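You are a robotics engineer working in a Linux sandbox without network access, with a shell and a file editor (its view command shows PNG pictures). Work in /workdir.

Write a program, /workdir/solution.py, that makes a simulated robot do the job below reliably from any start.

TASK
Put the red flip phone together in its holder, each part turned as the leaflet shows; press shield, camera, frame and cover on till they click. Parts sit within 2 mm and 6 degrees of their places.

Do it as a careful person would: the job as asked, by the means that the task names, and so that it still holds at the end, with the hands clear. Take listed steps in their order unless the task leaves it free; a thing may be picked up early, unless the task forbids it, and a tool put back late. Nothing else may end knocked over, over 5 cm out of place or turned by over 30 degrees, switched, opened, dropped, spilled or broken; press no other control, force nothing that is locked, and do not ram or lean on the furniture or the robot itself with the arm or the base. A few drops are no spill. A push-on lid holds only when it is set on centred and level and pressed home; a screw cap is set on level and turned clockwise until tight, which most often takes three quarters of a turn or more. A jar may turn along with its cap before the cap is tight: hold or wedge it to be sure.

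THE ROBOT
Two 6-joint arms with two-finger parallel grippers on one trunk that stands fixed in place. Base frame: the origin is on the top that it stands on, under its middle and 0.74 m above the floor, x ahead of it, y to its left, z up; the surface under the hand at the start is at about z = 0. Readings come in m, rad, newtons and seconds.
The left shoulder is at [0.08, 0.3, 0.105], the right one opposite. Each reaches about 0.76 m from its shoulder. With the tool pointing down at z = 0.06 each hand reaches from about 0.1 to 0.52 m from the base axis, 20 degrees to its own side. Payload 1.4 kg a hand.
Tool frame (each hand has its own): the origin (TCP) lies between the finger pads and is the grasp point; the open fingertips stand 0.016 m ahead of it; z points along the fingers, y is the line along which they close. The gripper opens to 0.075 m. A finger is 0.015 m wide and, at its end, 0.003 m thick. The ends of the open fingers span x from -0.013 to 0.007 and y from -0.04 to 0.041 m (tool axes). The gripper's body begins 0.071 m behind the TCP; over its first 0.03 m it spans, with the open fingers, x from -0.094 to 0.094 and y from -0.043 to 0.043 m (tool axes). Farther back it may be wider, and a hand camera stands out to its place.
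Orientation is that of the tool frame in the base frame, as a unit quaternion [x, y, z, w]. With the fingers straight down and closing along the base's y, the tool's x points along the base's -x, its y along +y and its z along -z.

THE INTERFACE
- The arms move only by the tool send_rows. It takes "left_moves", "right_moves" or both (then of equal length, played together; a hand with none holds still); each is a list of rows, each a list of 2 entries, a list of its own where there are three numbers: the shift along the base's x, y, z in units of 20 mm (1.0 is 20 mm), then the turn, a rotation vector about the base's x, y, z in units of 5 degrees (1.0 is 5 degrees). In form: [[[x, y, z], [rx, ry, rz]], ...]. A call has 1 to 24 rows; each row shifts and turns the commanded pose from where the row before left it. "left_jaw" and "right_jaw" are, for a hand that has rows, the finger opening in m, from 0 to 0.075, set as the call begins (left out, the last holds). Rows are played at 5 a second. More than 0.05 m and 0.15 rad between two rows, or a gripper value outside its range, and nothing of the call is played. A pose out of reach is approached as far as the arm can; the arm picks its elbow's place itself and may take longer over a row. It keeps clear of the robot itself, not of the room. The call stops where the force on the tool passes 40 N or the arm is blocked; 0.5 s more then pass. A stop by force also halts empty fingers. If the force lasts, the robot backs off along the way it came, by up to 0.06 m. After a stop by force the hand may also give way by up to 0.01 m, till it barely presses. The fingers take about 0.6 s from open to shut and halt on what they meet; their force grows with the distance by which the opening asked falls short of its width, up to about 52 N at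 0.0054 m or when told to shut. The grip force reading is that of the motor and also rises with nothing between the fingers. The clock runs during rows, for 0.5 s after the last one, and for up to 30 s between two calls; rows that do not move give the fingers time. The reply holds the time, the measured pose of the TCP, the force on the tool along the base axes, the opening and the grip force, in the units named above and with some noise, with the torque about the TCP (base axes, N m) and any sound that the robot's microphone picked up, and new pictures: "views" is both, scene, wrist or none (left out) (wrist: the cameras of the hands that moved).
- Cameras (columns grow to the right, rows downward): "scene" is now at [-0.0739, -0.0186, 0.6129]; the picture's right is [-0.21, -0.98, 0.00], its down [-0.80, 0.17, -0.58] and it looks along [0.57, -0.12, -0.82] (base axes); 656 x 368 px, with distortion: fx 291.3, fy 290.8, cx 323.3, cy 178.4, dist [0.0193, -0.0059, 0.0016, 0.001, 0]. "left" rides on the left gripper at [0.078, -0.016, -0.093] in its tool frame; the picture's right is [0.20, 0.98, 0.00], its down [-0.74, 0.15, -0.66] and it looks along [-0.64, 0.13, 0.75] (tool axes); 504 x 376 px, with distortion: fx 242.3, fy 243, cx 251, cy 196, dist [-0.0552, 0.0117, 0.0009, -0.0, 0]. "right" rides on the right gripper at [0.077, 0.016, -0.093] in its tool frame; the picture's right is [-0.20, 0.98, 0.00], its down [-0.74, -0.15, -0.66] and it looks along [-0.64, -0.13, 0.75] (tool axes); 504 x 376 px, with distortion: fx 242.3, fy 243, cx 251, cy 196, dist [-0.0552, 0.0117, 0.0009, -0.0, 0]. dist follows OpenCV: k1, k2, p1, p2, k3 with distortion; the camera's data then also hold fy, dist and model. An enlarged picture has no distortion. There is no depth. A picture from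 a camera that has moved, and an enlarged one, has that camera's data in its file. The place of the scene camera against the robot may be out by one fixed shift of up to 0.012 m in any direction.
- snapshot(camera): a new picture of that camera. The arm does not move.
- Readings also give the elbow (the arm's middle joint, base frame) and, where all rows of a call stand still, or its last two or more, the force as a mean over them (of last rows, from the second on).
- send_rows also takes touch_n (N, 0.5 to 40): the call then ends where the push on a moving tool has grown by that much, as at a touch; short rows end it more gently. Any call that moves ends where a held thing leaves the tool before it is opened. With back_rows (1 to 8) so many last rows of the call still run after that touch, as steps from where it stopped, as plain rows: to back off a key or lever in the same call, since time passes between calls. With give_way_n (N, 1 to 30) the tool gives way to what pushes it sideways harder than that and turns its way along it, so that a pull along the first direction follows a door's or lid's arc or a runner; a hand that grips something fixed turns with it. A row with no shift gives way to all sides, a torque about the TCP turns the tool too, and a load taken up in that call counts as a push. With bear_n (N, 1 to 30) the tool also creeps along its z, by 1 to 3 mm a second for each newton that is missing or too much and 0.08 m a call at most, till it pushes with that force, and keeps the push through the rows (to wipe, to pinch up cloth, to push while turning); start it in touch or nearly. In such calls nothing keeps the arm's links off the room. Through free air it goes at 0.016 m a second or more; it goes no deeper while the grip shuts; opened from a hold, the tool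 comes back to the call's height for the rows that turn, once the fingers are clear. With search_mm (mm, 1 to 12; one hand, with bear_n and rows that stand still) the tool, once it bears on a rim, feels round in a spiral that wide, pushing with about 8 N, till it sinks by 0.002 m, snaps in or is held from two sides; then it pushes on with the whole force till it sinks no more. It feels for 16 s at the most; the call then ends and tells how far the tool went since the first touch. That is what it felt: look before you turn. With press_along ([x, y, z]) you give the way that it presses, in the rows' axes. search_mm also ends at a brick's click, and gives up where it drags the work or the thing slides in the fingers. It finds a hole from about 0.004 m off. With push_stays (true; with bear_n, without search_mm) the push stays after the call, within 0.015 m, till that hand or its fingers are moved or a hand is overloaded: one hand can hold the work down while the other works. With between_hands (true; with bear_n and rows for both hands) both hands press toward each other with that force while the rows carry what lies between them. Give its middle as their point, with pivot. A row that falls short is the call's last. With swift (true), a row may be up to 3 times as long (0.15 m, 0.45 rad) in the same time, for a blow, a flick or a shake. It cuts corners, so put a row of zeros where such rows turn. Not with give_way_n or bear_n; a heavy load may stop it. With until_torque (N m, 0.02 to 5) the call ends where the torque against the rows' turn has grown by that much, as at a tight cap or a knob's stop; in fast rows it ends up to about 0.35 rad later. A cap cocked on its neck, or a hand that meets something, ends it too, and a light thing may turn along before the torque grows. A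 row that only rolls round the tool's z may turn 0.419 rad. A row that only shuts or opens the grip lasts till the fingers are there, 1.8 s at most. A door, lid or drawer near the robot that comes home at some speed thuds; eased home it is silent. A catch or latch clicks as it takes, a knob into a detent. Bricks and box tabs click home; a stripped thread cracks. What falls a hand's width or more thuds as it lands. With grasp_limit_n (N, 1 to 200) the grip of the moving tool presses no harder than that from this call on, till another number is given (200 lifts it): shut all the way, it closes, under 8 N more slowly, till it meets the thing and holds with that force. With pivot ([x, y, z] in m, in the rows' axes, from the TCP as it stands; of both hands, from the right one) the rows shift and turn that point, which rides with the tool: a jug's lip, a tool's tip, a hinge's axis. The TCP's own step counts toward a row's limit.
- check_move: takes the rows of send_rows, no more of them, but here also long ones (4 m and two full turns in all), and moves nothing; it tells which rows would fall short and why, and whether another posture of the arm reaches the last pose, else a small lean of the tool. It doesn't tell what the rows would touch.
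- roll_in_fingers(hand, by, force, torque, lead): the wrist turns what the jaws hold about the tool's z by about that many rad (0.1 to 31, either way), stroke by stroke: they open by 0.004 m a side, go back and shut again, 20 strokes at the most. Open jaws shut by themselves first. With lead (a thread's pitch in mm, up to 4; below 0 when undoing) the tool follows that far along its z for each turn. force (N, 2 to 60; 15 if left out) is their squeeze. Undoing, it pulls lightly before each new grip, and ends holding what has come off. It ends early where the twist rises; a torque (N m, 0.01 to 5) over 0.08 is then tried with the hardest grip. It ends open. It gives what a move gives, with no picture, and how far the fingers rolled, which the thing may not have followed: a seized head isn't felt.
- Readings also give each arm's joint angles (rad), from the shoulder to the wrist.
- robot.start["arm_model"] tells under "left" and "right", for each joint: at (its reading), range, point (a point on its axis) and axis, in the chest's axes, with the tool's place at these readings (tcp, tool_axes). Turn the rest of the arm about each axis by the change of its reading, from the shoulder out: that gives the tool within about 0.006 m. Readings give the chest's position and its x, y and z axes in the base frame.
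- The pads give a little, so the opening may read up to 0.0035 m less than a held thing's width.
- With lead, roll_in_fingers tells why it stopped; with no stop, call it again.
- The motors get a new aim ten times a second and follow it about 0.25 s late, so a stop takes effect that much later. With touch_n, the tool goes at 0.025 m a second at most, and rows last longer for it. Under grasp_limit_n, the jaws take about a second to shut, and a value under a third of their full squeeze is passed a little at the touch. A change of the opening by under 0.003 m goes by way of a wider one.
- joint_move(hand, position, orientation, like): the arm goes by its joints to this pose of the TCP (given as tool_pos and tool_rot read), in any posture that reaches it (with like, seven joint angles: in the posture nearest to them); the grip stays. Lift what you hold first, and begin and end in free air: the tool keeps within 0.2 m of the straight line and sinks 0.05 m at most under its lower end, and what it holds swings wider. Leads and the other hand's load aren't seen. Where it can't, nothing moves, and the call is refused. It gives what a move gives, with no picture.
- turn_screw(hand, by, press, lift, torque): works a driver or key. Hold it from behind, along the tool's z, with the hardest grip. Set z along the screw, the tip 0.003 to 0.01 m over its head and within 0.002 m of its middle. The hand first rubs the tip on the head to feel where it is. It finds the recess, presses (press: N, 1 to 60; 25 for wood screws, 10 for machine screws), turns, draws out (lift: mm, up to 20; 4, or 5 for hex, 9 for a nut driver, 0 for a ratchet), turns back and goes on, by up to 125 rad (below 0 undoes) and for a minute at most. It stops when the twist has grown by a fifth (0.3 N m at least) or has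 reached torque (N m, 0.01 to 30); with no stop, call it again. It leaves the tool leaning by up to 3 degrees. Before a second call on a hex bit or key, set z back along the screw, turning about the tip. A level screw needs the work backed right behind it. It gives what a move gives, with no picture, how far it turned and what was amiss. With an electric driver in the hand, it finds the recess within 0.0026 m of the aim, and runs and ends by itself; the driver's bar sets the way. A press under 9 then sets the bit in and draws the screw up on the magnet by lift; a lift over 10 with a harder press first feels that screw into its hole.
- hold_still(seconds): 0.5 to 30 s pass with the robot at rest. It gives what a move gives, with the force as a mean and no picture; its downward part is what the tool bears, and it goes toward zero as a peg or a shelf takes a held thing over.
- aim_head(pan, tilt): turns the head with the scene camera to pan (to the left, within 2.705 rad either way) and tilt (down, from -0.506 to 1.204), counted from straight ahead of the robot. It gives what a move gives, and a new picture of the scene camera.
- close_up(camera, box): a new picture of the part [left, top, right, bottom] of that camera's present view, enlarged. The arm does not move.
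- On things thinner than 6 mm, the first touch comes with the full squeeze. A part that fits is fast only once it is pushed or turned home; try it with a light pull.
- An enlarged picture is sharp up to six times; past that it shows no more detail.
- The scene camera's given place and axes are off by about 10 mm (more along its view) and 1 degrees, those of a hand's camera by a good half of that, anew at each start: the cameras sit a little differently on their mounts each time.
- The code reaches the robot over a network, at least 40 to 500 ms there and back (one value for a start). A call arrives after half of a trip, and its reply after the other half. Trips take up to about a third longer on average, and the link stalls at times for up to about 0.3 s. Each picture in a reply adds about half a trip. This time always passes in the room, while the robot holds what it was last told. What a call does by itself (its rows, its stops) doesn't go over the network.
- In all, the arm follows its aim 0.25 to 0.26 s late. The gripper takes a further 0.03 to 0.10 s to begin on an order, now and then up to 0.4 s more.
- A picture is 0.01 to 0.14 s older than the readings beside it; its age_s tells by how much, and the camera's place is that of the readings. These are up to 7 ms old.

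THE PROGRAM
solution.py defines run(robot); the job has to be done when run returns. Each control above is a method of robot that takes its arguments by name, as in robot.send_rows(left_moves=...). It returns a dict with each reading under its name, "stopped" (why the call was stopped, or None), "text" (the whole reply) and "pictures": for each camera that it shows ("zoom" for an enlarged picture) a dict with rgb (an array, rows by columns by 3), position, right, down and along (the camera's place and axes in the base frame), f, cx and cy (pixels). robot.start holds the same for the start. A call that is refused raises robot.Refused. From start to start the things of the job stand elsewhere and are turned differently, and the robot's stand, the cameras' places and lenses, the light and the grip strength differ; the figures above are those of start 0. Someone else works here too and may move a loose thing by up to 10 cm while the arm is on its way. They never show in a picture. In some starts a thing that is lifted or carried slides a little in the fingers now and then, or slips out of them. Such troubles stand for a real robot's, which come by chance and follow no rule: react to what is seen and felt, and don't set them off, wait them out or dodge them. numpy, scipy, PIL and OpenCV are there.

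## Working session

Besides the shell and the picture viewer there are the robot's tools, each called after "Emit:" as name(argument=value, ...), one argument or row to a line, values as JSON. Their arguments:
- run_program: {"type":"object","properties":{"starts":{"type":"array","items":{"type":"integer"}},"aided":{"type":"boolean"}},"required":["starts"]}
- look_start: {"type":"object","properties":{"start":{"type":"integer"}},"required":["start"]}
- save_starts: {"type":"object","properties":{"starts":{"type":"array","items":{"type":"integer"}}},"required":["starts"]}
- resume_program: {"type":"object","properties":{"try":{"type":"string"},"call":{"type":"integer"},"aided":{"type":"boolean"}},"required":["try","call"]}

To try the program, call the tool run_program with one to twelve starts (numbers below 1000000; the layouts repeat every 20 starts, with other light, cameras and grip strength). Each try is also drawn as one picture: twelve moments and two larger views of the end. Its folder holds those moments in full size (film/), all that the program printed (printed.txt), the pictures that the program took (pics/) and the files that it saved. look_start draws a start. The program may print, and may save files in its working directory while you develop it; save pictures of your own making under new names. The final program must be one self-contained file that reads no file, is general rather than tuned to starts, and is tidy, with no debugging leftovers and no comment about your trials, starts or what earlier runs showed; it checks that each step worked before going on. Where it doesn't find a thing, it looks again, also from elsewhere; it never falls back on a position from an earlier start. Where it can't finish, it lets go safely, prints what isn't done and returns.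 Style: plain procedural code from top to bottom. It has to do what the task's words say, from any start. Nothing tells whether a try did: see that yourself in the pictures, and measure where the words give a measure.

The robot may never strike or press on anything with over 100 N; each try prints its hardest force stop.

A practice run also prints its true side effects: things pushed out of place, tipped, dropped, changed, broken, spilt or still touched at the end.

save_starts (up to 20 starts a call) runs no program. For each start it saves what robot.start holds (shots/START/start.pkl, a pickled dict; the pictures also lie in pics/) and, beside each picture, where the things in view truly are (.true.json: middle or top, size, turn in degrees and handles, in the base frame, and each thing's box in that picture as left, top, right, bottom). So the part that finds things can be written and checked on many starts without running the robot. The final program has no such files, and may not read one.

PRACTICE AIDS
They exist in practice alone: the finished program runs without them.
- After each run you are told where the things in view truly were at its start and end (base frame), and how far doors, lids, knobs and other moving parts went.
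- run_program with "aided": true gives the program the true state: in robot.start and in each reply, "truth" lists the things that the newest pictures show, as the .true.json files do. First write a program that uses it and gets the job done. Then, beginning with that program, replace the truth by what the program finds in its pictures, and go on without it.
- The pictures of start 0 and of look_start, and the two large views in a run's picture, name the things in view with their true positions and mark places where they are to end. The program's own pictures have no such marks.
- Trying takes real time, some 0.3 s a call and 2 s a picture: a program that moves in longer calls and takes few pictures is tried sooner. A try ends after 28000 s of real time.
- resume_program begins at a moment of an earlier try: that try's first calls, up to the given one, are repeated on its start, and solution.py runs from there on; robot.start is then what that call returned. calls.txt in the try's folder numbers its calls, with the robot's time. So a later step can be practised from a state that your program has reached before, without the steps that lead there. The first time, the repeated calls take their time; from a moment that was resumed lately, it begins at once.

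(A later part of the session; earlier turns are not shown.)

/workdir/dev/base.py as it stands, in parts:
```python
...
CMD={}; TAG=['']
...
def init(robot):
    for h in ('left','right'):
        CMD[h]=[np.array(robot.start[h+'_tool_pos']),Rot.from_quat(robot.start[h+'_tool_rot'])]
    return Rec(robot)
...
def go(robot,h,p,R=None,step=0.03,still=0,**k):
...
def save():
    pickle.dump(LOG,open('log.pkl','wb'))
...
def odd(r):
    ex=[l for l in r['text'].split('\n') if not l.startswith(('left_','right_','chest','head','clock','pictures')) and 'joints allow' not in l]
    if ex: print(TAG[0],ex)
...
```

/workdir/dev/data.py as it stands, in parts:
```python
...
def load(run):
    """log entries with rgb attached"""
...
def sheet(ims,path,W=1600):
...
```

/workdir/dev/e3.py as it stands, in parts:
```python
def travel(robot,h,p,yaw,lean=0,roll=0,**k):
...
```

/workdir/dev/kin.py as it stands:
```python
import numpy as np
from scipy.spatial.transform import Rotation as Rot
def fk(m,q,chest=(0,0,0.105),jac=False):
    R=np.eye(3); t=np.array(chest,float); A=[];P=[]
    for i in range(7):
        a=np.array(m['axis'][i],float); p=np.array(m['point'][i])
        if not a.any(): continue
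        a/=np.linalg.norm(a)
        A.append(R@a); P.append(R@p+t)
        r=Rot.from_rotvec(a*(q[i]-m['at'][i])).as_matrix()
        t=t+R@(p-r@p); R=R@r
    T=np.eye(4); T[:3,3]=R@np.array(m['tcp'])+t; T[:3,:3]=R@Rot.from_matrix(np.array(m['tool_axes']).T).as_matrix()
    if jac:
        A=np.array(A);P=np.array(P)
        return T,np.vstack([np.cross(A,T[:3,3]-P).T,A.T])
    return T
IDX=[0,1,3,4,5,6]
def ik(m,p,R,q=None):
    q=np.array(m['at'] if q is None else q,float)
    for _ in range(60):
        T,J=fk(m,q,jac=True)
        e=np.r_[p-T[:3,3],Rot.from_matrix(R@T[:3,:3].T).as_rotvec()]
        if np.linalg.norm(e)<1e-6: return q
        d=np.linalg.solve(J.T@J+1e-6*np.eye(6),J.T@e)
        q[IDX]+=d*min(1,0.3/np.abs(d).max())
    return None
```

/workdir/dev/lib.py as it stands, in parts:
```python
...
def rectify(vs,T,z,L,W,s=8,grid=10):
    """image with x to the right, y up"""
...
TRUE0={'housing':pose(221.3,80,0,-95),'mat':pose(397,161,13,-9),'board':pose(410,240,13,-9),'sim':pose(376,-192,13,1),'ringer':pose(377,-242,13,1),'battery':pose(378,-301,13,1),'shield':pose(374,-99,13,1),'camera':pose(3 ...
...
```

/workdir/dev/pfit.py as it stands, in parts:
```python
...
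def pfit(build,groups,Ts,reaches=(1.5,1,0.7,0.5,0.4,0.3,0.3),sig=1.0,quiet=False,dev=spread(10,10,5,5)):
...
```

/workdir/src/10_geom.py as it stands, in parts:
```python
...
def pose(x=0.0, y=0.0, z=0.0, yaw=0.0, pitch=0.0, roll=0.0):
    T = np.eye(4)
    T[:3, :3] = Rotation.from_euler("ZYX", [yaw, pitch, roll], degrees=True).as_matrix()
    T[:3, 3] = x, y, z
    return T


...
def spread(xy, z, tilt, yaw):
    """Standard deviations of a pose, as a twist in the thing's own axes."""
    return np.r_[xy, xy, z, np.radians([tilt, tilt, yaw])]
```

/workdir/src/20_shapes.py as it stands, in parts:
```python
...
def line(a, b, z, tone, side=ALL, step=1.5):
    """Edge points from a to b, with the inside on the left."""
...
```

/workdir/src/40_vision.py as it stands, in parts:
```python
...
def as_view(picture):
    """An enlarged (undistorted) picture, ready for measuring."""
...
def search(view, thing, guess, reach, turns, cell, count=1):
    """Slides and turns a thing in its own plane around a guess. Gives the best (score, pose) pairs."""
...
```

View /workdir/tmp/a.png

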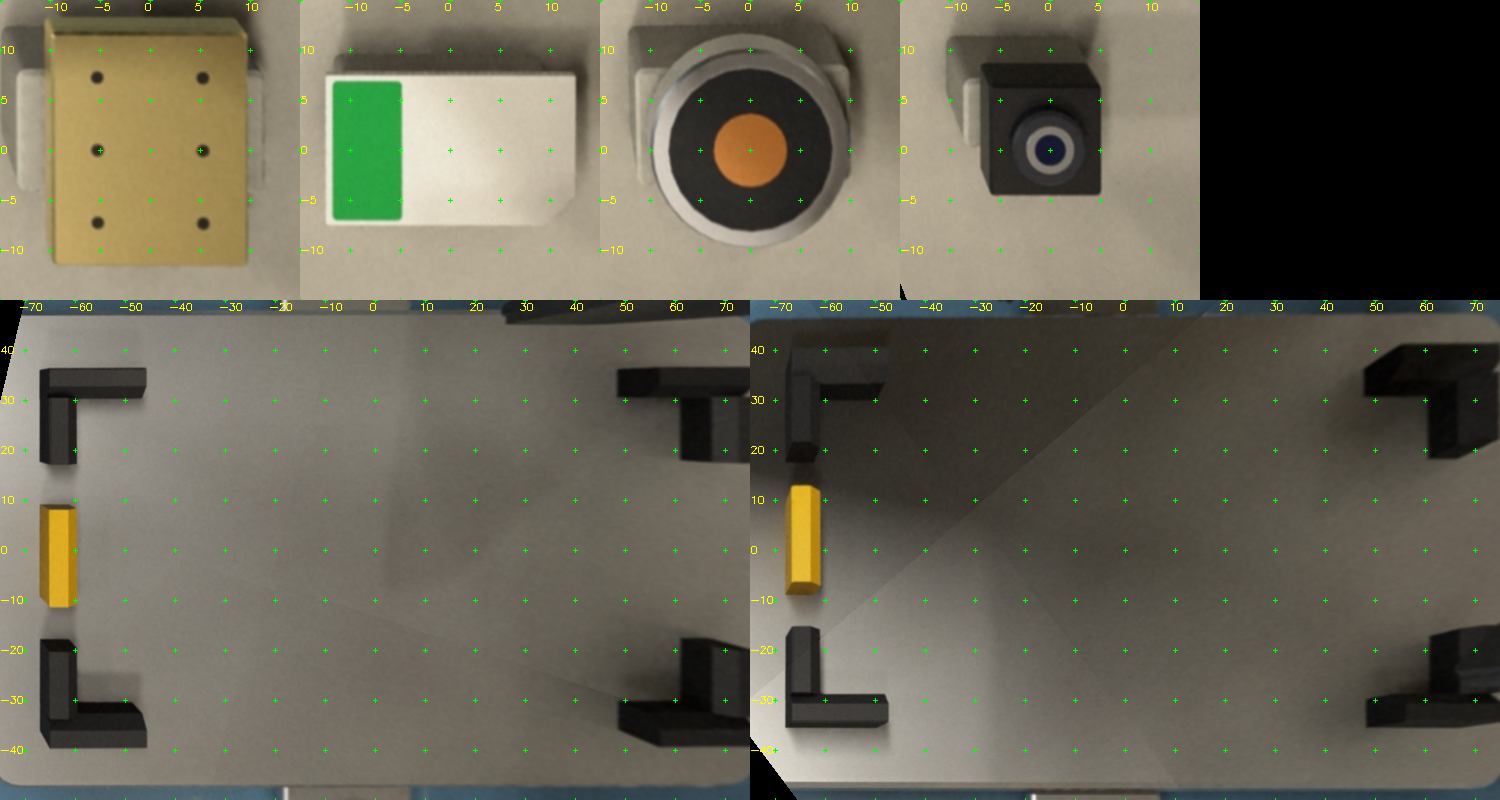

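```bash
cd /workdir/dev
cat > a1.py <<'E'
from lib import *
from kin import *
L=load(7); th=pickle.load(open('/workdir/tmp/fit_board.pkl','rb'))[2]
m=pickle.load(open('/workdir/shots/0/start.pkl','rb'))['arm_model']['left']
T=None
for d in L:
    if d['tag'].startswith('step') and 'zoom' in d['pictures']:
        v=as_view(d['pictures']['zoom']); s=d['state']
        Tr=np.eye(4); Tr[:3,:3]=Rotation.from_quat(s['left_tool_rot']).as_matrix(); Tr[:3,3]=np.array(s['left_tool_pos'])*1000
        Tc=np.eye(4); Tc[:3,:3]=Rotation.from_quat(d['cmd']['left'][1]).as_matrix(); Tc[:3,3]=d['cmd']['left'][0]*1000
        if T is None:
            T=search(v,th,TRUE0['board'],20,[0],1.5)[0][1]; T=fit([v],th,T,spread(10,10,5,5),3)[0]; T0=T.copy(); X=inv(v['camera'])@Tr@pose(z=16); p0=(v['camera']@X)[:3,3]
        T,sh,I=fit([v],th,T,spread(10,10,5,5),1.4)
        true=T0@inv(T)@v['camera']@X; read=v['camera']@X
        qc=ik(m,Tc[:3,3]/1000,Tc[:3,:3],s['left_joint angles']); rr=read@pose(z=-16); qr=ik(m,rr[:3,3]/1000,rr[:3,:3],qc)
        f=lambda a,n=1:' '.join('%5.*f'%(n,x) for x in a)
        print('c',f((Tc@pose(z=16))[:3,3]-p0),'|r',f(read[:3,3]-p0),'|t-r',f(true[:3,3]-read[:3,3],2),'|dq',f((qc-qr)[IDX]*1000,0),'|F',f(s['left_ft_force'],0))
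print(sh,np.sqrt(np.diag(np.linalg.inv(I))))
E
python3 a1.py
```

```text
c   2.7   0.3  -0.7 |r   0.0   0.0   0.0 |t-r  0.00 -0.00 -0.00 |dq     1     2    -1    -9     8     7 |F    -3    -0    -0
c   3.4   0.3  -0.7 |r   1.3  -0.4   0.6 |t-r  0.11  0.17  0.27 |dq     1     4    -1    -8     8     6 |F    -6     1    -0
c   4.1   0.3  -0.7 |r   1.6  -0.4   0.2 |t-r  0.08  0.11  0.22 |dq     0     4    -3    -6     8     6 |F    -6     1    -2
c   4.8   0.3  -0.7 |r   1.6  -0.1  -0.2 |t-r  0.18 -0.16  0.32 |dq     1     6    -8    -4     8     6 |F    -6     2    -2
c   5.5   0.3  -0.7 |r   2.9  -0.6  -0.4 |t-r  0.33  0.18  0.38 |dq    -0     5    -7    -3     8     5 |F    -6     2    -1
c   6.2   0.3  -0.7 |r   4.5  -0.8   0.4 |t-r  0.21  0.12  0.40 |dq    -1     6    -5    -2     7     5 |F    -7     1    -2
c   6.9   0.3  -0.7 |r   5.3  -0.9   0.1 |t-r  0.24  0.11  0.44 |dq    -1     6    -5    -1     7     4 |F    -6     1    -0
c   6.2   0.3  -0.7 |r   5.3  -0.7   0.2 |t-r  0.27 -0.01  0.43 |dq    -0     3    -1    -2     7     5 |F    -2     0     0
c   5.5   0.3  -0.7 |r   4.2  -0.5  -0.3 |t-r  0.56 -0.14  0.19 |dq     0     2    -2    -3     7     5 |F     3    -1     2
c   4.8   0.3  -0.7 |r   4.1  -0.5  -0.5 |t-r  0.50 -0.12  0.27 |dq     1    -1     1    -4     7     5 |F     3    -1     2
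c   4.1   0.3  -0.7 |r   2.7  -0.9  -1.0 |t-r  0.55  0.51 -0.29 |dq    -1    -2     1    -5     8     5 |F     5    -0     0
c   3.4   0.3  -0.7 |r   2.6  -0.9  -1.0 |t-r  0.63  0.50 -0.30 |dq    -0    -4     4    -7     8     5 |F     5    -1     0
c   2.7   0.3  -0.7 |r   0.4  -0.2  -2.7 |t-r  0.28  0.20  0.09 |dq     1    -5    -2    -5     7     5 |F     5    -0     0
c   2.0   0.3  -0.7 |r   0.4  -0.2  -2.7 |t-r  0.27  0.20  0.09 |dq     1    -8     2    -6     7     6 |F     6    -1    -0
c   2.0   1.0  -0.7 |r   0.2  -0.0  -2.2 |t-r  0.21  0.04  0.13 |dq    -0    -6     1    -7     7     4 |F     6    -2     1
c   2.0   1.7  -0.7 |r  -0.3   0.7  -1.9 |t-r  0.27 -0.61 -0.49 |dq    -0    -5     1    -8     7     2 |F     6    -2     1
c   2.0   2.4  -0.7 |r  -0.4   0.7  -1.9 |t-r  0.33 -0.53 -0.42 |dq    -2    -5     1    -8     7    -0 |F     6    -2     0
c   2.0   3.1  -0.7 |r  -0.7   1.9  -2.1 |t-r  0.25 -0.96 -0.36 |dq    -1    -4    -1    -7     7    -1 |F     6    -0    -0
c   2.0   3.8  -0.7 |r  -0.5   2.5  -1.5 |t-r  0.34 -0.84 -0.49 |dq    -1    -3    -0    -7     7    -3 |F     6    -1     0
c   2.0   4.5  -0.7 |r  -0.4   3.1  -1.7 |t-r  0.30 -0.93 -0.22 |dq    -1    -3    -0    -7     6    -4 |F     6    -1     1
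c   2.0   5.2  -0.7 |r  -0.4   3.5  -1.7 |t-r  0.22 -0.85 -0.22 |dq    -2    -4    -0    -7     6    -6 |F     5    -1    -0
c   2.0   4.5  -0.7 |r  -0.5   3.6  -1.7 |t-r  0.31 -0.95 -0.24 |dq     0    -3    -1    -7     6    -4 |F     6    -2    -0
c   2.0   3.8  -0.7 |r  -0.4   3.2  -1.7 |t-r  0.18 -0.52 -0.18 |dq     1    -3    -1    -7     7    -2 |F    -1    -1    -2
c   2.0   3.1  -0.7 |r  -0.4   3.0  -1.7 |t-r  0.28 -0.31 -0.17 |dq     2    -3    -1    -7     7    -0 |F    -1     1    -1
c   2.0   2.4  -0.7 |r  -0.5   1.9  -1.7 |t-r  0.49  0.79 -0.13 |dq     1    -2    -2    -6     7     0 |F    -1     0    -1
c   2.0   1.7  -0.7 |r  -0.6   1.2  -1.5 |t-r  0.54  1.19 -0.13 |dq     1    -1    -3    -6     7     2 |F    -1     1    -2
c   2.0   1.0  -0.7 |r  -0.3   0.6  -1.2 |t-r  0.27  1.26 -0.39 |dq     1    -2    -1    -8     7     3 |F    -2     0    -2
c   2.0   0.3  -0.7 |r  -0.3   0.5  -1.2 |t-r  0.36  1.31 -0.35 |dq     2    -1    -1    -7     7     5 |F    -2     1    -1
c   2.0   0.3   0.0 |r  -0.1   0.5  -1.1 |t-r  0.33  1.25 -0.40 |dq     2    -2    -3    -5     7     5 |F    -1     1    -1
c   2.0   0.3   0.7 |r   0.7  -0.2  -0.5 |t-r  0.42  1.27 -0.14 |dq     1    -2    -2    -1     7     5 |F    -2     2    -2
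c   2.0   0.3   1.4 |r   0.9  -0.2  -0.4 |t-r  0.36  1.25 -0.03 |dq     1    -3    -4     2     7     5 |F    -2    -0    -1
c   2.0   0.3   2.1 |r   2.1  -0.1   0.6 |t-r  0.29  0.94 -0.24 |dq     2    -4    -1     3     7     5 |F    -3     1    -2
c   2.0   0.3   2.8 |r   2.1  -0.5   1.0 |t-r  0.34  1.30 -0.49 |dq     1    -4    -3     5     7     5 |F     4     1     0
c   2.0   0.3   3.5 |r   2.1  -0.5   1.0 |t-r  0.34  1.28 -0.45 |dq     1    -4    -5     7     7     5 |F     3     1    -0
c   2.0   0.3   4.2 |r   2.5  -0.5   2.4 |t-r  0.53  1.16 -0.25 |dq     1    -4    -1     5     7     5 |F    -2     1    -2
c   2.0   0.3   3.5 |r   2.3  -0.3   2.5 |t-r  0.40  0.92 -0.14 |dq     2    -3     0     2     7     5 |F     3    -0    -0
c   2.0   0.3   2.8 |r   1.4  -0.5   2.1 |t-r  0.65  1.25 -0.22 |dq     0    -2    -0    -1     7     5 |F     5     0     1
c   2.0   0.3   2.1 |r   1.4  -0.2   2.0 |t-r  0.52  0.95 -0.11 |dq     1    -2     2    -4     7     5 |F     3    -0     0
c   2.0   0.3   1.4 |r   1.2  -0.6   1.8 |t-r  0.62  1.28 -0.12 |dq    -0    -2     3    -6     6     5 |F     4    -0     1
c   2.0   0.3   0.7 |r   0.2   0.1   0.8 |t-r  0.38  0.77  0.10 |dq     2    -1     1    -8     7     5 |F     3     0     1
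c   2.0   0.3   0.0 |r   0.2   0.6   0.0 |t-r  0.18  0.34 -0.06 |dq     3    -1     1    -8     7     5 |F     4    -0     1
c   2.0   0.3  -0.7 |r   0.5  -0.1  -0.3 |t-r  0.31  0.94  0.19 |dq     1    -1     3    -9     7     5 |F    -1     1     0
0.8343023255813954 [0.08 0.03 0.11 0.   0.   0.  ]
```

```bash
cd /workdir; python3 - <<'E'
s=open('dev/e3.py').read()
open('dev/trav.py','w').write(s[:s.index('def run')]+'''
def jrows(robot,h,qs,**k):
    m=robot.start['arm_model'][h]; rows=[]
    for q in qs:
        T=fk(m,q); R=Rot.from_matrix(T[:3,:3])
        rows.append([list((T[:3,3]-CMD[h][0])/0.02),list(np.degrees((R*CMD[h][1].inv()).as_rotvec())/5)]); CMD[h]=[T[:3,3].copy(),R]
    r=robot.send_rows(**{h+'_moves':rows},**k); odd(r); return r
''')
E
cat > dev/e4.py <<'E'
def run(robot):
    robot=init(robot); h='left'; m=robot.start['arm_model'][h]
    TAG[0]='init'; travel(robot,h,[0.41,0.24,0.05],0,5)
    q0=ik(m,CMD[h][0],CMD[h][1].as_matrix(),robot.last[h+'_joint angles'])
    TAG[0]='zero'
    for i in range(8): jrows(robot,h,[q0])
    TAG[0]='hold'
    for i in range(8): robot.hold_still(seconds=0.5)
    for j in (0,1,3,4,5):
        TAG[0]='j%d'%j; q=q0.copy(); n=10 if j==0 else 18
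        for s in [1]*n+[-1]*(n+8):
            q[j]+=s*0.001; jrows(robot,h,[q])
        TAG[0]='back'; jrows(robot,h,[q0])
    for nr in (1,3,6):
      for i in range(5):
        TAG[0]='up'; d=np.array([-12,-18,0,-18,-18,20,20])*0.001
        TAG[0]='rep%d'%nr
        jrows(robot,h,[q0+d,q0+d]+[q0+d*(1-(k+1)/nr) for k in range(nr)])
        robot.close_up(camera=h,box=[130,85,370,265])
    for per in (1,2):
      for i in range(5):
        TAG[0]='dith%d'%per
        d=np.array([6,9,0,-9,10,10,10])*0.001; n=22//per
        jrows(robot,h,[q0+d*(-1)**(k+i)*(1-0.8*k/n) for k in range(n) for _ in range(per)]+[q0])
        robot.close_up(camera=h,box=[130,85,370,265])
    save()
E
cat dev/base.py dev/kin.py dev/trav.py dev/e4.py > solution.py
```

```text
(no output)
```

Emit:
run_program(
  starts=[0],
)

```text
start 0: the program ran to its end; ended at 274 s after 276 calls; force stops 0; side effects: none; picture: runs/008_start0/film.png
truly, at the start (base frame, m): flip phone housing middle [0.221, 0.077, 0.007], turned 175.0 degrees; key mat middle [0.397, 0.161, 0.015], turned -99.0 degrees; circuit board middle [0.41, 0.24, 0.015], turned -99.0 degrees; sim card middle [0.376, -0.192, 0.013], turned -89.0 degrees; ringer middle [0.377, -0.242, 0.015], turned -89.0 degrees; flat battery middle [0.378, -0.301, 0.016], turned -89.0 degrees; shield can middle [0.374, -0.099, 0.014], turned -89.0 degrees; camera module middle [0.375, -0.147, 0.016], turned -89.0 degrees; middle frame middle [0.123, -0.116, 0.005], turned 134.0 degrees; battery cover middle [0.423, 0.323, 0.015], turned -99.0 degrees; wide parts rest middle [0.41, 0.24, 0.007], turned -99.0 degrees; narrow parts rest middle [0.376, -0.203, 0.007], turned -89.0 degrees; case hood middle [0.41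, 0.565, 0.04], turned -90.0 degrees; leaflet middle [0.621, 0.039, 0.133], turned -89.0 degrees; board rest middle [0.46, 0.675, 0.007], turned -90.0 degrees
truly, at the end (base frame, m): flip phone housing middle [0.221, 0.077, 0.007], turned 175.0 degrees; key mat middle [0.397, 0.161, 0.015], turned -99.0 degrees; circuit board middle [0.41, 0.24, 0.015], turned -99.0 degrees; sim card middle [0.376, -0.192, 0.013], turned -89.0 degrees; ringer middle [0.377, -0.242, 0.015], turned -89.0 degrees; flat battery middle [0.378, -0.301, 0.016], turned -89.0 degrees; shield can middle [0.374, -0.099, 0.014], turned -89.0 degrees; camera module middle [0.375, -0.147, 0.016], turned -89.0 degrees; middle frame middle [0.123, -0.116, 0.005], turned 134.0 degrees; battery cover middle [0.423, 0.323, 0.015], turned -99.0 degrees; wide parts rest middle [0.41, 0.24, 0.007], turned -99.0 degrees; narrow parts rest middle [0.376, -0.203, 0.007], turned -89.0 degrees; leaflet middle [0.621, 0.039, 0.133], turned -89.0 degrees; case hood middle [0.41, 0.565, 0.04], turned -90.0 degrees; board rest middle [0.46, 0.675, 0.007], turned -90.0 degrees
```

```bash
cd /workdir/dev; cat > a2.py <<'E'
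from lib import *
from kin import *
L=load(8); th=pickle.load(open('/workdir/tmp/fit_board.pkl','rb'))[2]
m=pickle.load(open('/workdir/shots/0/start.pkl','rb'))['arm_model']['left']
f=lambda a,n=1:' '.join('%.*f'%(n,x) for x in a)
for tag in ('zero','hold'):
    P=np.array([d['left_tool_pos'] for d in L if d['tag']==tag])*1000-[410,240,50]
    for a in range(3): print(tag,a,f(P[:,a]))
q0=ik(m,L[0]['cmd']['left'][0],Rotation.from_quat(L[0]['cmd']['left'][1]).as_matrix()); _,J=fk(m,q0,jac=True)
print(J[:3])
for j in (0,1,3,4,5):
    P=np.array([d['left_tool_pos'] for d in L if d['tag']=='j%d'%j])*1000; P-=P[0]
    c=J[:3,IDX.index(j)]; a=P@c/(c@c)
    print(j,f(a),'| other',f([np.abs(P-a[:,None]*c).max()]))
T=None
for d in L:
    if 'zoom' in d['pictures']:
        v=as_view(d['pictures']['zoom']); s=d['state']
        Tr=np.eye(4); Tr[:3,:3]=Rotation.from_quat(s['left_tool_rot']).as_matrix(); Tr[:3,3]=np.array(s['left_tool_pos'])*1000
        if T is None:
            T=search(v,th,TRUE0['board'],20,[0],1.5)[0][1]; T=fit([v],th,T,spread(10,10,5,5),3)[0]; T0=T.copy(); X=inv(v['camera'])@Tr@pose(z=16); p0=(v['camera']@X)[:3,3]
        T,sh,I=fit([v],th,T,spread(10,10,5,5),2)
        true=T0@inv(T)@v['camera']@X; read=v['camera']@X
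        rr=read@pose(z=-16); qr=ik(m,rr[:3,3]/1000,rr[:3,:3],q0); rr=true@pose(z=-16); qt=ik(m,rr[:3,3]/1000,rr[:3,:3],q0)
        print(d['tag'],'r',f(read[:3,3]-p0),'|t',f(true[:3,3]-p0,2),'|dq',f((q0-qr)[IDX]*1000,1),'|qt-qr',f((qt-qr)[IDX]*1000,1))
E
python3 a2.py
```

```text
zero 0 -2.5 -2.5 -2.5 -2.5 -2.5 -2.6 -2.6 -2.6
zero 1 -0.2 -0.2 -0.2 -0.2 -0.2 -0.2 -0.2 -0.2
zero 2 0.5 0.5 0.4 0.4 0.4 0.4 0.4 0.4
hold 0 -2.6 -2.6 -2.6 -2.6 -2.6 -2.6 -2.6 -2.6
hold 1 -0.2 -0.2 -0.2 -0.1 -0.1 -0.1 -0.1 -0.1
hold 2 0.4 0.4 0.4 0.4 0.4 0.4 0.4 0.4
[[-0.06 -0.05 -0.29 -0.24  0.03  0.  ]
 [-0.35  0.01  0.05  0.04  0.16 -0.04]
 [-0.   -0.34 -0.22  0.02 -0.    0.  ]]
0 0.0 2.2 2.2 2.2 4.4 4.4 5.8 8.1 8.0 8.0 8.1 8.1 8.0 8.0 5.5 5.6 2.9 2.9 2.9 1.5 1.5 0.6 0.6 -2.3 -3.0 -3.0 -5.1 -9.5 | other 1.9
1 0.0 -0.2 2.0 2.3 5.0 5.0 5.2 5.2 6.1 9.9 8.4 8.3 8.3 9.2 9.5 9.5 10.9 13.5 13.8 13.8 13.8 10.9 10.6 12.0 12.0 12.1 11.7 11.7 9.5 9.3 8.2 8.1 6.3 6.0 4.7 4.7 4.8 3.6 3.6 3.3 3.0 -0.3 1.3 1.0 | other 1.6
3 0.0 0.2 0.2 0.6 6.9 6.9 7.1 5.5 5.7 10.1 10.3 10.4 14.7 13.1 12.9 12.8 15.7 16.1 16.5 16.9 16.9 13.9 11.4 9.7 6.5 7.8 7.9 7.9 4.7 4.5 4.3 4.1 0.3 0.3 0.1 0.1 -3.4 -2.6 -2.4 -2.2 -4.8 -5.0 -10.3 -10.3 | other 1.2
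4 0.0 0.4 0.4 4.4 4.9 4.9 8.4 8.4 8.0 7.7 8.6 8.6 8.2 8.6 8.2 8.2 7.8 8.7 9.1 8.7 8.7 8.7 8.7 8.3 8.3 7.9 7.9 7.9 7.9 6.3 5.9 5.9 6.8 6.3 7.8 7.4 7.0 6.7 6.3 6.3 3.8 3.8 3.4 3.4 | other 1.8
5 0.0 -4.9 -0.8 -0.8 -0.2 -0.2 -0.3 4.5 4.5 7.0 6.9 10.3 12.5 11.0 11.0 9.7 13.1 13.1 13.0 11.3 11.3 11.4 11.4 11.4 7.0 6.9 6.9 11.3 10.0 10.0 10.0 9.9 5.4 5.4 5.3 9.5 9.0 9.0 4.4 2.9 2.8 2.8 2.7 0.7 | other 2.4
rep1 r 0.0 0.0 0.0 |t -0.00 0.00 0.00 |dq 3.4 4.8 -3.1 10.5 -4.1 -6.3 |qt-qr -0.0 -0.0 0.0 -0.0 -0.0 -0.0
rep1 r 0.8 0.2 0.0 |t 1.30 0.90 0.13 |dq 4.8 4.7 -2.6 12.8 -3.6 -7.7 |qt-qr -3.0 -0.5 0.1 -1.4 -1.8 0.2
rep1 r -0.1 0.5 -0.6 |t 0.45 0.14 -0.47 |dq 5.2 6.4 -7.7 15.0 -3.1 -5.0 |qt-qr 0.9 0.6 -1.5 -0.6 0.1 -0.0
rep1 r 0.9 0.8 -0.2 |t 1.30 0.52 -0.11 |dq 6.2 4.5 -3.1 13.7 -3.4 -5.6 |qt-qr 0.3 0.4 -1.0 -0.5 -0.3 0.6
rep1 r 0.2 0.7 -0.2 |t 0.67 0.51 -0.08 |dq 5.6 4.9 -3.8 11.7 -3.4 -5.7 |qt-qr 0.1 0.6 -1.3 -0.4 -0.2 0.1
rep3 r 0.4 0.5 -0.6 |t 0.60 0.51 -0.60 |dq 5.1 -0.7 2.1 6.8 -4.0 -6.8 |qt-qr -0.1 0.4 -0.9 -0.1 -0.1 0.3
rep3 r 0.6 0.1 0.6 |t 0.73 -0.06 0.75 |dq 4.0 5.3 -1.2 10.2 -4.2 -8.0 |qt-qr 0.1 0.3 -1.2 0.7 -0.1 0.4
rep3 r -0.3 0.9 -0.3 |t -0.16 0.65 -0.44 |dq 5.9 6.3 -6.2 12.3 -4.3 -7.4 |qt-qr -0.2 0.4 0.1 -0.7 -1.8 -0.1
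rep3 r -0.0 0.8 -0.5 |t 0.19 0.74 -0.47 |dq 5.7 1.3 -0.3 7.5 -4.2 -7.1 |qt-qr -0.2 -0.0 -0.1 -0.7 -0.6 0.2
rep3 r 0.6 1.0 0.8 |t 0.65 0.83 0.97 |dq 6.6 8.5 -4.8 13.4 -3.5 -5.5 |qt-qr 0.3 -1.2 0.9 -0.9 0.1 0.8
rep6 r 0.5 0.9 -0.0 |t 1.00 0.63 0.44 |dq 6.1 4.7 -2.8 11.8 -3.2 -3.1 |qt-qr 0.6 -0.5 -1.2 -0.3 0.9 2.3
rep6 r 0.7 1.0 0.5 |t 1.04 1.03 0.84 |dq 6.8 6.6 -3.5 12.5 -3.4 -5.7 |qt-qr -0.6 -0.5 -0.9 -0.2 -0.9 -0.6
rep6 r 0.2 1.2 0.1 |t 0.32 0.77 -0.17 |dq 6.9 4.7 -2.5 10.0 -3.7 -5.5 |qt-qr 1.8 0.5 0.3 -1.0 1.5 1.1
rep6 r -0.2 0.6 -0.1 |t -0.03 0.42 -0.21 |dq 5.8 6.2 -5.5 12.0 -1.9 -4.0 |qt-qr 0.8 0.7 -0.6 -0.1 1.3 2.2
rep6 r 0.9 0.7 0.2 |t 0.96 0.76 0.43 |dq 4.9 5.7 -3.1 13.1 -5.7 -5.0 |qt-qr -0.1 -1.3 1.1 -1.2 0.0 0.4
dith1 r -2.0 -0.0 -1.5 |t -2.08 -0.87 -1.67 |dq 4.6 1.2 -4.6 5.9 1.4 -1.1 |qt-qr 1.2 1.3 -0.9 0.5 -2.5 -0.8
dith1 r -1.9 0.1 -1.4 |t -2.05 -0.84 -1.44 |dq 5.1 1.4 -4.4 5.8 2.1 0.9 |qt-qr 1.0 1.3 -1.4 1.1 -3.2 -0.9
dith1 r -1.9 0.1 -1.4 |t -2.03 -0.91 -1.48 |dq 5.1 1.5 -4.6 6.0 2.1 0.7 |qt-qr 1.6 1.9 -2.1 1.7 -2.3 -0.4
dith1 r -2.5 0.2 -1.7 |t -2.80 -0.74 -2.01 |dq 6.1 0.1 -4.1 3.7 4.0 2.8 |qt-qr 1.1 1.0 0.2 0.2 -3.6 -0.6
dith1 r -1.4 -0.1 -1.0 |t -1.65 -1.01 -1.24 |dq 5.5 -0.1 -0.7 3.8 3.6 2.3 |qt-qr 2.3 0.2 0.7 -0.7 -0.7 0.3
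dith2 r -1.5 0.2 -0.7 |t -1.89 -1.36 -0.96 |dq 6.2 1.2 -1.5 4.2 3.6 2.1 |qt-qr 3.6 0.2 0.8 -0.4 -1.9 -0.6
dith2 r -2.8 -0.1 -1.3 |t -2.88 -1.04 -2.18 |dq 5.5 1.0 -4.1 2.4 5.4 3.9 |qt-qr 1.7 3.3 -1.1 0.1 -1.8 -0.6
dith2 r -1.5 0.4 -1.1 |t -1.83 -1.99 -1.36 |dq 7.8 0.4 -2.1 4.9 5.7 2.3 |qt-qr 5.8 0.5 0.3 -0.7 -2.0 -0.1
dith2 r -1.9 0.4 -1.1 |t -2.02 -1.19 -1.31 |dq 7.8 0.6 -2.6 4.0 6.6 5.1 |qt-qr 2.8 0.6 -0.1 -0.5 -3.6 -1.5
dith2 r -1.9 -0.1 -1.2 |t -2.13 -2.09 -1.30 |dq 6.2 0.5 -2.4 3.8 6.4 5.2 |qt-qr 3.5 0.7 -0.4 -0.3 -4.3 -1.8
```

```bash
cd /workdir; cat > dev/e5.py <<'E'
def run(robot):
    robot=init(robot); h='left'; m=robot.start['arm_model'][h]
    TAG[0]='init'; travel(robot,h,[0.41,0.3,0.05],0,5)
    f=lambda a,n=1:' '.join('%.*f'%(n,x) for x in a)
    def series(name,steps,**k):
        TAG[0]=name; P=[]; p0=np.array(robot.last[h+'_tool_pos'])
        for d in steps:
            r=go(robot,h,CMD[h][0]+np.array(d)/1000,**k); odd(r); P.append((np.array(r[h+'_tool_pos'])-p0)*1000)
        for a in range(3): print(name,'xyz'[a],f(np.array(P)[:,a]))
    series('tiny',[[0.001,0,0],[-0.001,0,0]]*10)
    series('y.1',[[0,0.1,0]]*40)
    series('y-.2',[[0,-0.2,0]]*30)
    series('y+-4',[[0,4,0],[0,-4,0]]*10)
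    series('z+-4',[[0,0,4],[0,0,-4]]*10)
    series('x+-6',[[6,0,0],[-6,0,0]]*10)
    series('x+-6t',[[6,0,0],[-6,0,0]]*10,touch_n=35)
    series('z-.2',[[0,0,-0.2]]*30)
    save()
E
cat dev/base.py dev/kin.py dev/trav.py dev/e5.py > solution.py
```

```text
(no output)
```

Emit:
run_program(
  starts=[0],
  aided=true,
)

```text
start 0: the program ran to its end; ended at 170 s after 201 calls; force stops 0; side effects: none; picture: runs/009_start0/film.png
truly, at the start (base frame, m): flip phone housing middle [0.221, 0.077, 0.007], turned 175.0 degrees; key mat middle [0.397, 0.161, 0.015], turned -99.0 degrees; circuit board middle [0.41, 0.24, 0.015], turned -99.0 degrees; sim card middle [0.376, -0.192, 0.013], turned -89.0 degrees; ringer middle [0.377, -0.242, 0.015], turned -89.0 degrees; flat battery middle [0.378, -0.301, 0.016], turned -89.0 degrees; shield can middle [0.374, -0.099, 0.014], turned -89.0 degrees; camera module middle [0.375, -0.147, 0.016], turned -89.0 degrees; middle frame middle [0.123, -0.116, 0.005], turned 134.0 degrees; battery cover middle [0.423, 0.323, 0.015], turned -99.0 degrees; wide parts rest middle [0.41, 0.24, 0.007], turned -99.0 degrees; narrow parts rest middle [0.376, -0.203, 0.007], turned -89.0 degrees; case hood middle [0.41, 0.565, 0.04], turned -90.0 degrees; leaflet middle [0.621, 0.039, 0.133], turned -89.0 degrees; board rest middle [0.46, 0.675, 0.007], turned -90.0 degrees
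truly, at the end (base frame, m): flip phone housing middle [0.221, 0.077, 0.007], turned 175.0 degrees; key mat middle [0.397, 0.161, 0.015], turned -99.0 degrees; circuit board middle [0.41, 0.24, 0.015], turned -99.0 degrees; sim card middle [0.376, -0.192, 0.013], turned -89.0 degrees; ringer middle [0.377, -0.242, 0.015], turned -89.0 degrees; flat battery middle [0.378, -0.301, 0.016], turned -89.0 degrees; shield can middle [0.374, -0.099, 0.014], turned -89.0 degrees; camera module middle [0.375, -0.147, 0.016], turned -89.0 degrees; middle frame middle [0.123, -0.116, 0.005], turned 134.0 degrees; battery cover middle [0.423, 0.323, 0.015], turned -99.0 degrees; wide parts rest middle [0.41, 0.24, 0.007], turned -99.0 degrees; narrow parts rest middle [0.376, -0.203, 0.007], turned -89.0 degrees; case hood middle [0.41, 0.565, 0.04], turned -90.0 degrees; leaflet middle [0.621, 0.039, 0.133], turned -89.0 degrees; board rest middle [0.46, 0.675, 0.007], turned -90.0 degrees
.9 0.9 0.8 0.9 0.9 0.9 0.9 0.9 0.9 0.8 0.9 0.9 0.9 0.9 0.9 0.9 1.0 1.0 1.1 1.2 1.2 1.2 1.3 1.3 1.3 1.5 1.6 1.6
y.1 y 0.0 0.1 0.3 0.3 0.4 0.4 0.4 0.4 0.4 0.4 0.5 0.5 0.9 1.0 1.5 1.5 1.5 1.6 1.6 1.6 1.9 2.2 2.2 2.2 2.2 2.2 2.3 2.3 2.3 2.3 2.7 2.7 2.7 2.7 2.8 2.8 2.8 3.5 3.6 3.6
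y.1 z 0.0 0.0 0.0 0.0 0.0 0.1 0.1 0.1 0.1 0.2 0.2 0.2 -0.1 -0.1 -0.1 -0.1 -0.1 -0.1 -0.1 -0.1 -0.1 -0.1 -0.1 -0.1 -0.1 -0.1 -0.1 -0.1 -0.1 -0.1 -0.1 0.0 0.0 0.0 0.0 0.0 0.0 0.1 0.2 0.2
y-.2 x 0.1 0.1 0.2 0.2 -1.0 -0.9 -0.9 -0.8 -0.8 -0.8 -0.8 -0.9 -0.9 -0.9 -1.0 -1.0 -0.9 -0.8 -0.8 -0.8 -0.9 -0.9 -0.9 -1.1 -1.0 -1.0 -0.7 -0.8 -0.6 -0.7
y-.2 y 0.0 0.0 0.1 0.1 -0.6 -0.6 -0.6 -0.6 -0.6 -0.6 -1.4 -1.4 -1.3 -1.8 -1.9 -1.9 -2.5 -2.5 -2.5 -2.8 -2.8 -2.9 -2.9 -3.3 -3.7 -3.7 -3.9 -3.9 -4.3 -4.6
y-.2 z 0.0 0.0 0.1 0.1 -0.7 -0.6 -0.6 -0.6 -0.5 -0.5 -0.5 -0.5 -0.5 -0.5 -0.5 -0.5 -0.8 -0.7 -0.7 -0.6 -0.6 -0.6 -0.6 -0.8 -0.9 -0.9 -0.5 -0.5 -0.6 -0.5
y+-4 x 0.0 0.0 0.0 0.2 0.1 0.3 0.2 0.5 0.6 0.5 0.7 0.4 0.4 0.4 0.8 0.6 0.2 0.4 0.4 0.6
y+-4 y 2.8 0.2 2.4 0.4 3.1 0.9 2.8 0.1 3.1 -0.1 3.1 -0.1 2.8 0.4 3.3 0.3 3.1 0.2 3.0 0.1
y+-4 z -0.3 0.0 0.0 -0.1 -0.2 0.0 -0.1 0.0 0.4 0.5 0.2 0.4 0.3 0.3 0.4 0.3 0.3 0.2 0.4 0.5
z+-4 x 0.3 -0.6 0.6 -0.3 1.3 -0.6 0.5 -1.3 1.2 -0.5 1.1 0.8 1.7 -0.6 2.2 0.5 0.5 -0.8 0.5 -0.3
z+-4 y -0.2 -0.2 -0.3 -0.1 -0.3 -0.2 -0.6 -0.5 -0.9 -0.7 0.0 -0.3 -0.2 -0.1 -0.5 -0.3 -0.3 -0.3 -0.5 -0.4
z+-4 z 1.5 0.6 1.8 0.7 2.2 0.5 1.7 0.1 2.1 0.5 2.3 1.4 2.3 0.3 2.8 1.3 1.8 0.7 1.8 0.6
x+-6 x 6.4 0.2 7.1 -0.3 6.9 0.4 5.9 0.2 6.0 -0.3 6.7 0.0 7.2 0.6 6.6 0.7 6.7 0.7 6.9 0.3
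x+-6 y 0.2 -0.3 -0.1 0.0 0.1 0.1 0.4 0.3 0.0 0.0 0.3 0.2 -0.3 -0.4 0.2 0.3 0.3 -0.1 0.3 -0.1
x+-6 z -1.1 -2.3 -0.8 -2.8 -1.0 -1.9 -0.9 -2.1 -0.8 -2.1 -0.9 -1.8 -0.5 -1.9 -0.7 -1.7 -0.4 -2.1 -0.7 -1.8
x+-6t x 5.9 -0.8 6.3 -1.0 6.5 -0.2 6.0 0.0 6.8 -0.8 6.8 0.1 7.6 0.9 6.0 0.8 6.3 0.4 6.6 -0.3
x+-6t y -0.3 -0.1 0.2 0.4 0.0 0.0 -0.2 -0.2 -0.1 0.1 0.6 0.4 0.6 0.3 -0.3 0.1 -0.2 -0.3 0.2 0.0
x+-6t z 1.3 -0.2 1.0 -0.9 0.9 -0.4 1.0 -1.2 1.2 -1.2 0.9 -1.1 1.4 -0.3 1.3 -0.1 0.8 -0.3 0.9 -0.3
z-.2 x -0.6 -0.6 -0.5 -0.4 -0.6 -0.8 -0.9 -0.9 -0.9 -1.0 -0.6 -0.6 -0.6 -0.6 -0.6 -0.5 -0.5 -0.8 -0.6 -0.6 -0.6 -0.4 -0.5 -0.5 -0.2 -0.1 -0.2 -0.2 -0.1 -0.1
z-.2 y 0.0 0.0 0.3 0.3 0.1 0.0 0.0 0.0 0.0 0.0 0.4 0.4 0.4 0.4 0.4 -0.1 -0.1 0.3 -0.2 -0.2 0.1 -0.3 -0.3 -0.3 0.2 0.1 0.1 0.1 0.5 0.5
z-.2 z -0.2 -0.2 -0.4 -0.5 -1.1 -1.4 -1.4 -1.4 -1.4 -1.4 -1.6 -1.6 -1.6 -1.6 -1.6 -1.6 -1.6 -2.3 -2.4 -2.4 -3.0 -3.0 -3.0 -3.0 -3.4 -3.4 -3.4 -3.4 -3.6 -3.6
```

```bash
cd /workdir/dev; head -3 ../runs/009_start0/printed.txt; cat > a3.py <<'E'
from lib import *
from kin import *
import matplotlib; matplotlib.use('Agg')
import matplotlib.pyplot as plt
E
python3 a3.py 2>&1 | tail -1; cat > plot.py <<'E'
import numpy as np, cv2
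def plot(panels,path,W=1400,H=130):
    out=[]; cols=[(0,0,220),(200,0,0),(0,150,0),(0,0,0),(200,0,200)]
    for title,ys in panels:
        im=np.full((H,W,3),255,np.uint8); a=np.concatenate([np.asarray(y,float) for y in ys]); lo,hi=np.nanmin(a),np.nanmax(a)
        Y=lambda y:(H-6-(y-lo)/(hi-lo+1e-9)*(H-12))
        if lo<0<hi: cv2.line(im,(0,int(Y(0))),(W,int(Y(0))),(200,200,200))
        for y,c in zip(ys,cols):
            p=np.c_[np.linspace(5,W-5,len(y)),Y(np.nan_to_num(np.asarray(y,float)))].astype(np.int32); cv2.polylines(im,[p],False,c,1,cv2.LINE_AA)
        cv2.putText(im,'%s [%.2f, %.2f]'%(title,lo,hi),(5,12),0,0.45,(0,0,0)); im[-1]=0; out.append(im)
    cv2.imwrite(path,np.vstack(out))
E
cat > a3.py <<'E'
from lib import *
from kin import *
from plot import plot
m=pickle.load(open('/workdir/shots/0/start.pkl','rb'))['arm_model']['left']
L=[d for d in load(8)+load(9) if 'left_tool_pos' in d]
QC=[];QR=[];TA=[]
for s in L:
    qc=ik(m,s['cmd']['left'][0],Rotation.from_quat(s['cmd']['left'][1]).as_matrix()); qr=ik(m,np.array(s['left_tool_pos']),Rotation.from_quat(s['left_tool_rot']).as_matrix())
    QC.append(qc[IDX]);QR.append(qr[IDX]); TA.append(-fk(m,qr,jac=True)[1].T@np.r_[s['left_ft_force'],s['left_wrist_torque']])
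QC,QR,TA=map(np.array,(QC,QR,TA)); kp=[]
for j in range(6):
    d=QC[:,j]-QR[:,j]; kp.append(np.std(TA[:,j])/np.std(d))
print(kp)
plot([('j%d cmd, read, cmd-read, tau/kp'%j,[(QC[:,j]-QC[0,j])*1000,(QR[:,j]-QC[0,j])*1000,(QC[:,j]-QR[:,j])*1000,TA[:,j]/kp[j]*1000]) for j in range(6)],'/workdir/tmp/a.png',1500,170)
E
python3 a3.py
```

```text
tiny x 0.1 0.1 0.2 0.2 0.2 0.2 0.2 0.3 0.3 0.3 0.3 0.3 0.3 0.4 0.4 0.4 0.4 0.4 0.4 0.4
tiny y 0.2 0.2 0.2 0.2 0.2 0.3 0.3 0.3 0.3 0.3 0.3 0.4 0.4 0.4 0.4 0.4 0.4 0.4 0.4 0.4
tiny z 0.0 0.0 0.0 0.1 0.1 0.1 0.2 0.2 0.2 0.2 0.3 0.3 0.3 0.3 0.4 0.4 0.4 0.4 0.4 0.5
ModuleNotFoundError: No module named 'matplotlib'
[np.float64(106.91487460932036), np.float64(139.99135534888913), np.float64(296.8199041488501), np.float64(127.97969682250204), np.float64(29.502092330804306), np.float64(10.102057529831853)]
```

View /workdir/tmp/a.png

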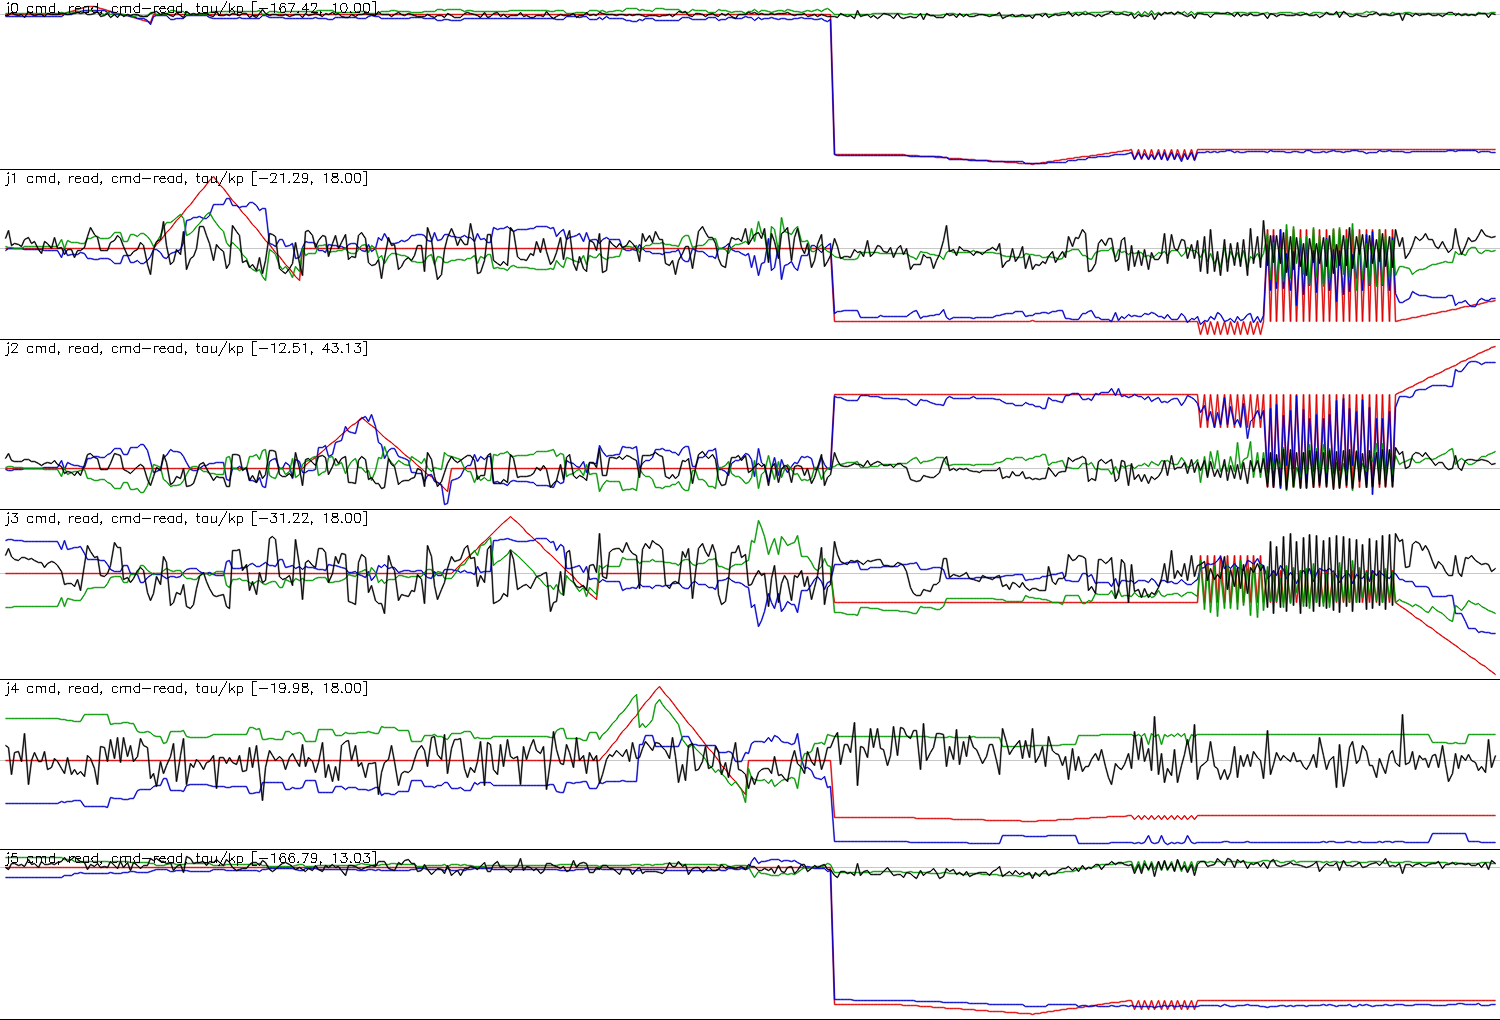

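```bash
cd /workdir/dev
cat > f0.py <<'E'
from lib import *
def toolpose(s,h):
    T=np.eye(4); T[:3,:3]=Rotation.from_quat(s[h+'_tool_rot']).as_matrix(); T[:3,3]=np.array(s[h+'_tool_pos'])*1000; return T
if __name__=='__main__':
  ims=[]
  F=pose(3,0,16)@pose(0,0,0,0,75,0)@pose(yaw=180)
  print(F)
  L4=load(4); L7=load(7); L6=load(6)
  Z=[(d,'right') for d in L4 if 'zoom' in d['pictures']][2:]+[(d,'left') for d in L7 if d['tag'] in('own/left/90/5/20','own/left/90/35/0')]
  for d,h in Z:
    ims.append(rectify([as_view(d['pictures']['zoom'])],toolpose(d['state'],h)@F@pose(-5),0,30,44,10,5))
  for L,tag,h in ((L6,'circuit board/left/-100','left'),(L6,'middle frame/right/110','right')):
    ds=[d for d in L if d['tag']==tag and 'zoom' in d['pictures']]
    for y in (38,-38): ims.append(rectify([as_view(d['pictures']['zoom']) for d in ds],toolpose(ds[0]['state'],h)@F@pose(-5,y),0,30,24,10,5))
  sheet(ims,'/workdir/tmp/a.png',1200)
E
python3 f0.py
```

```text
[[-0.26 -0.    0.97  3.  ]
 [ 0.   -1.    0.    0.  ]
 [ 0.97  0.    0.26 16.  ]
 [ 0.    0.    0.    1.  ]]
```

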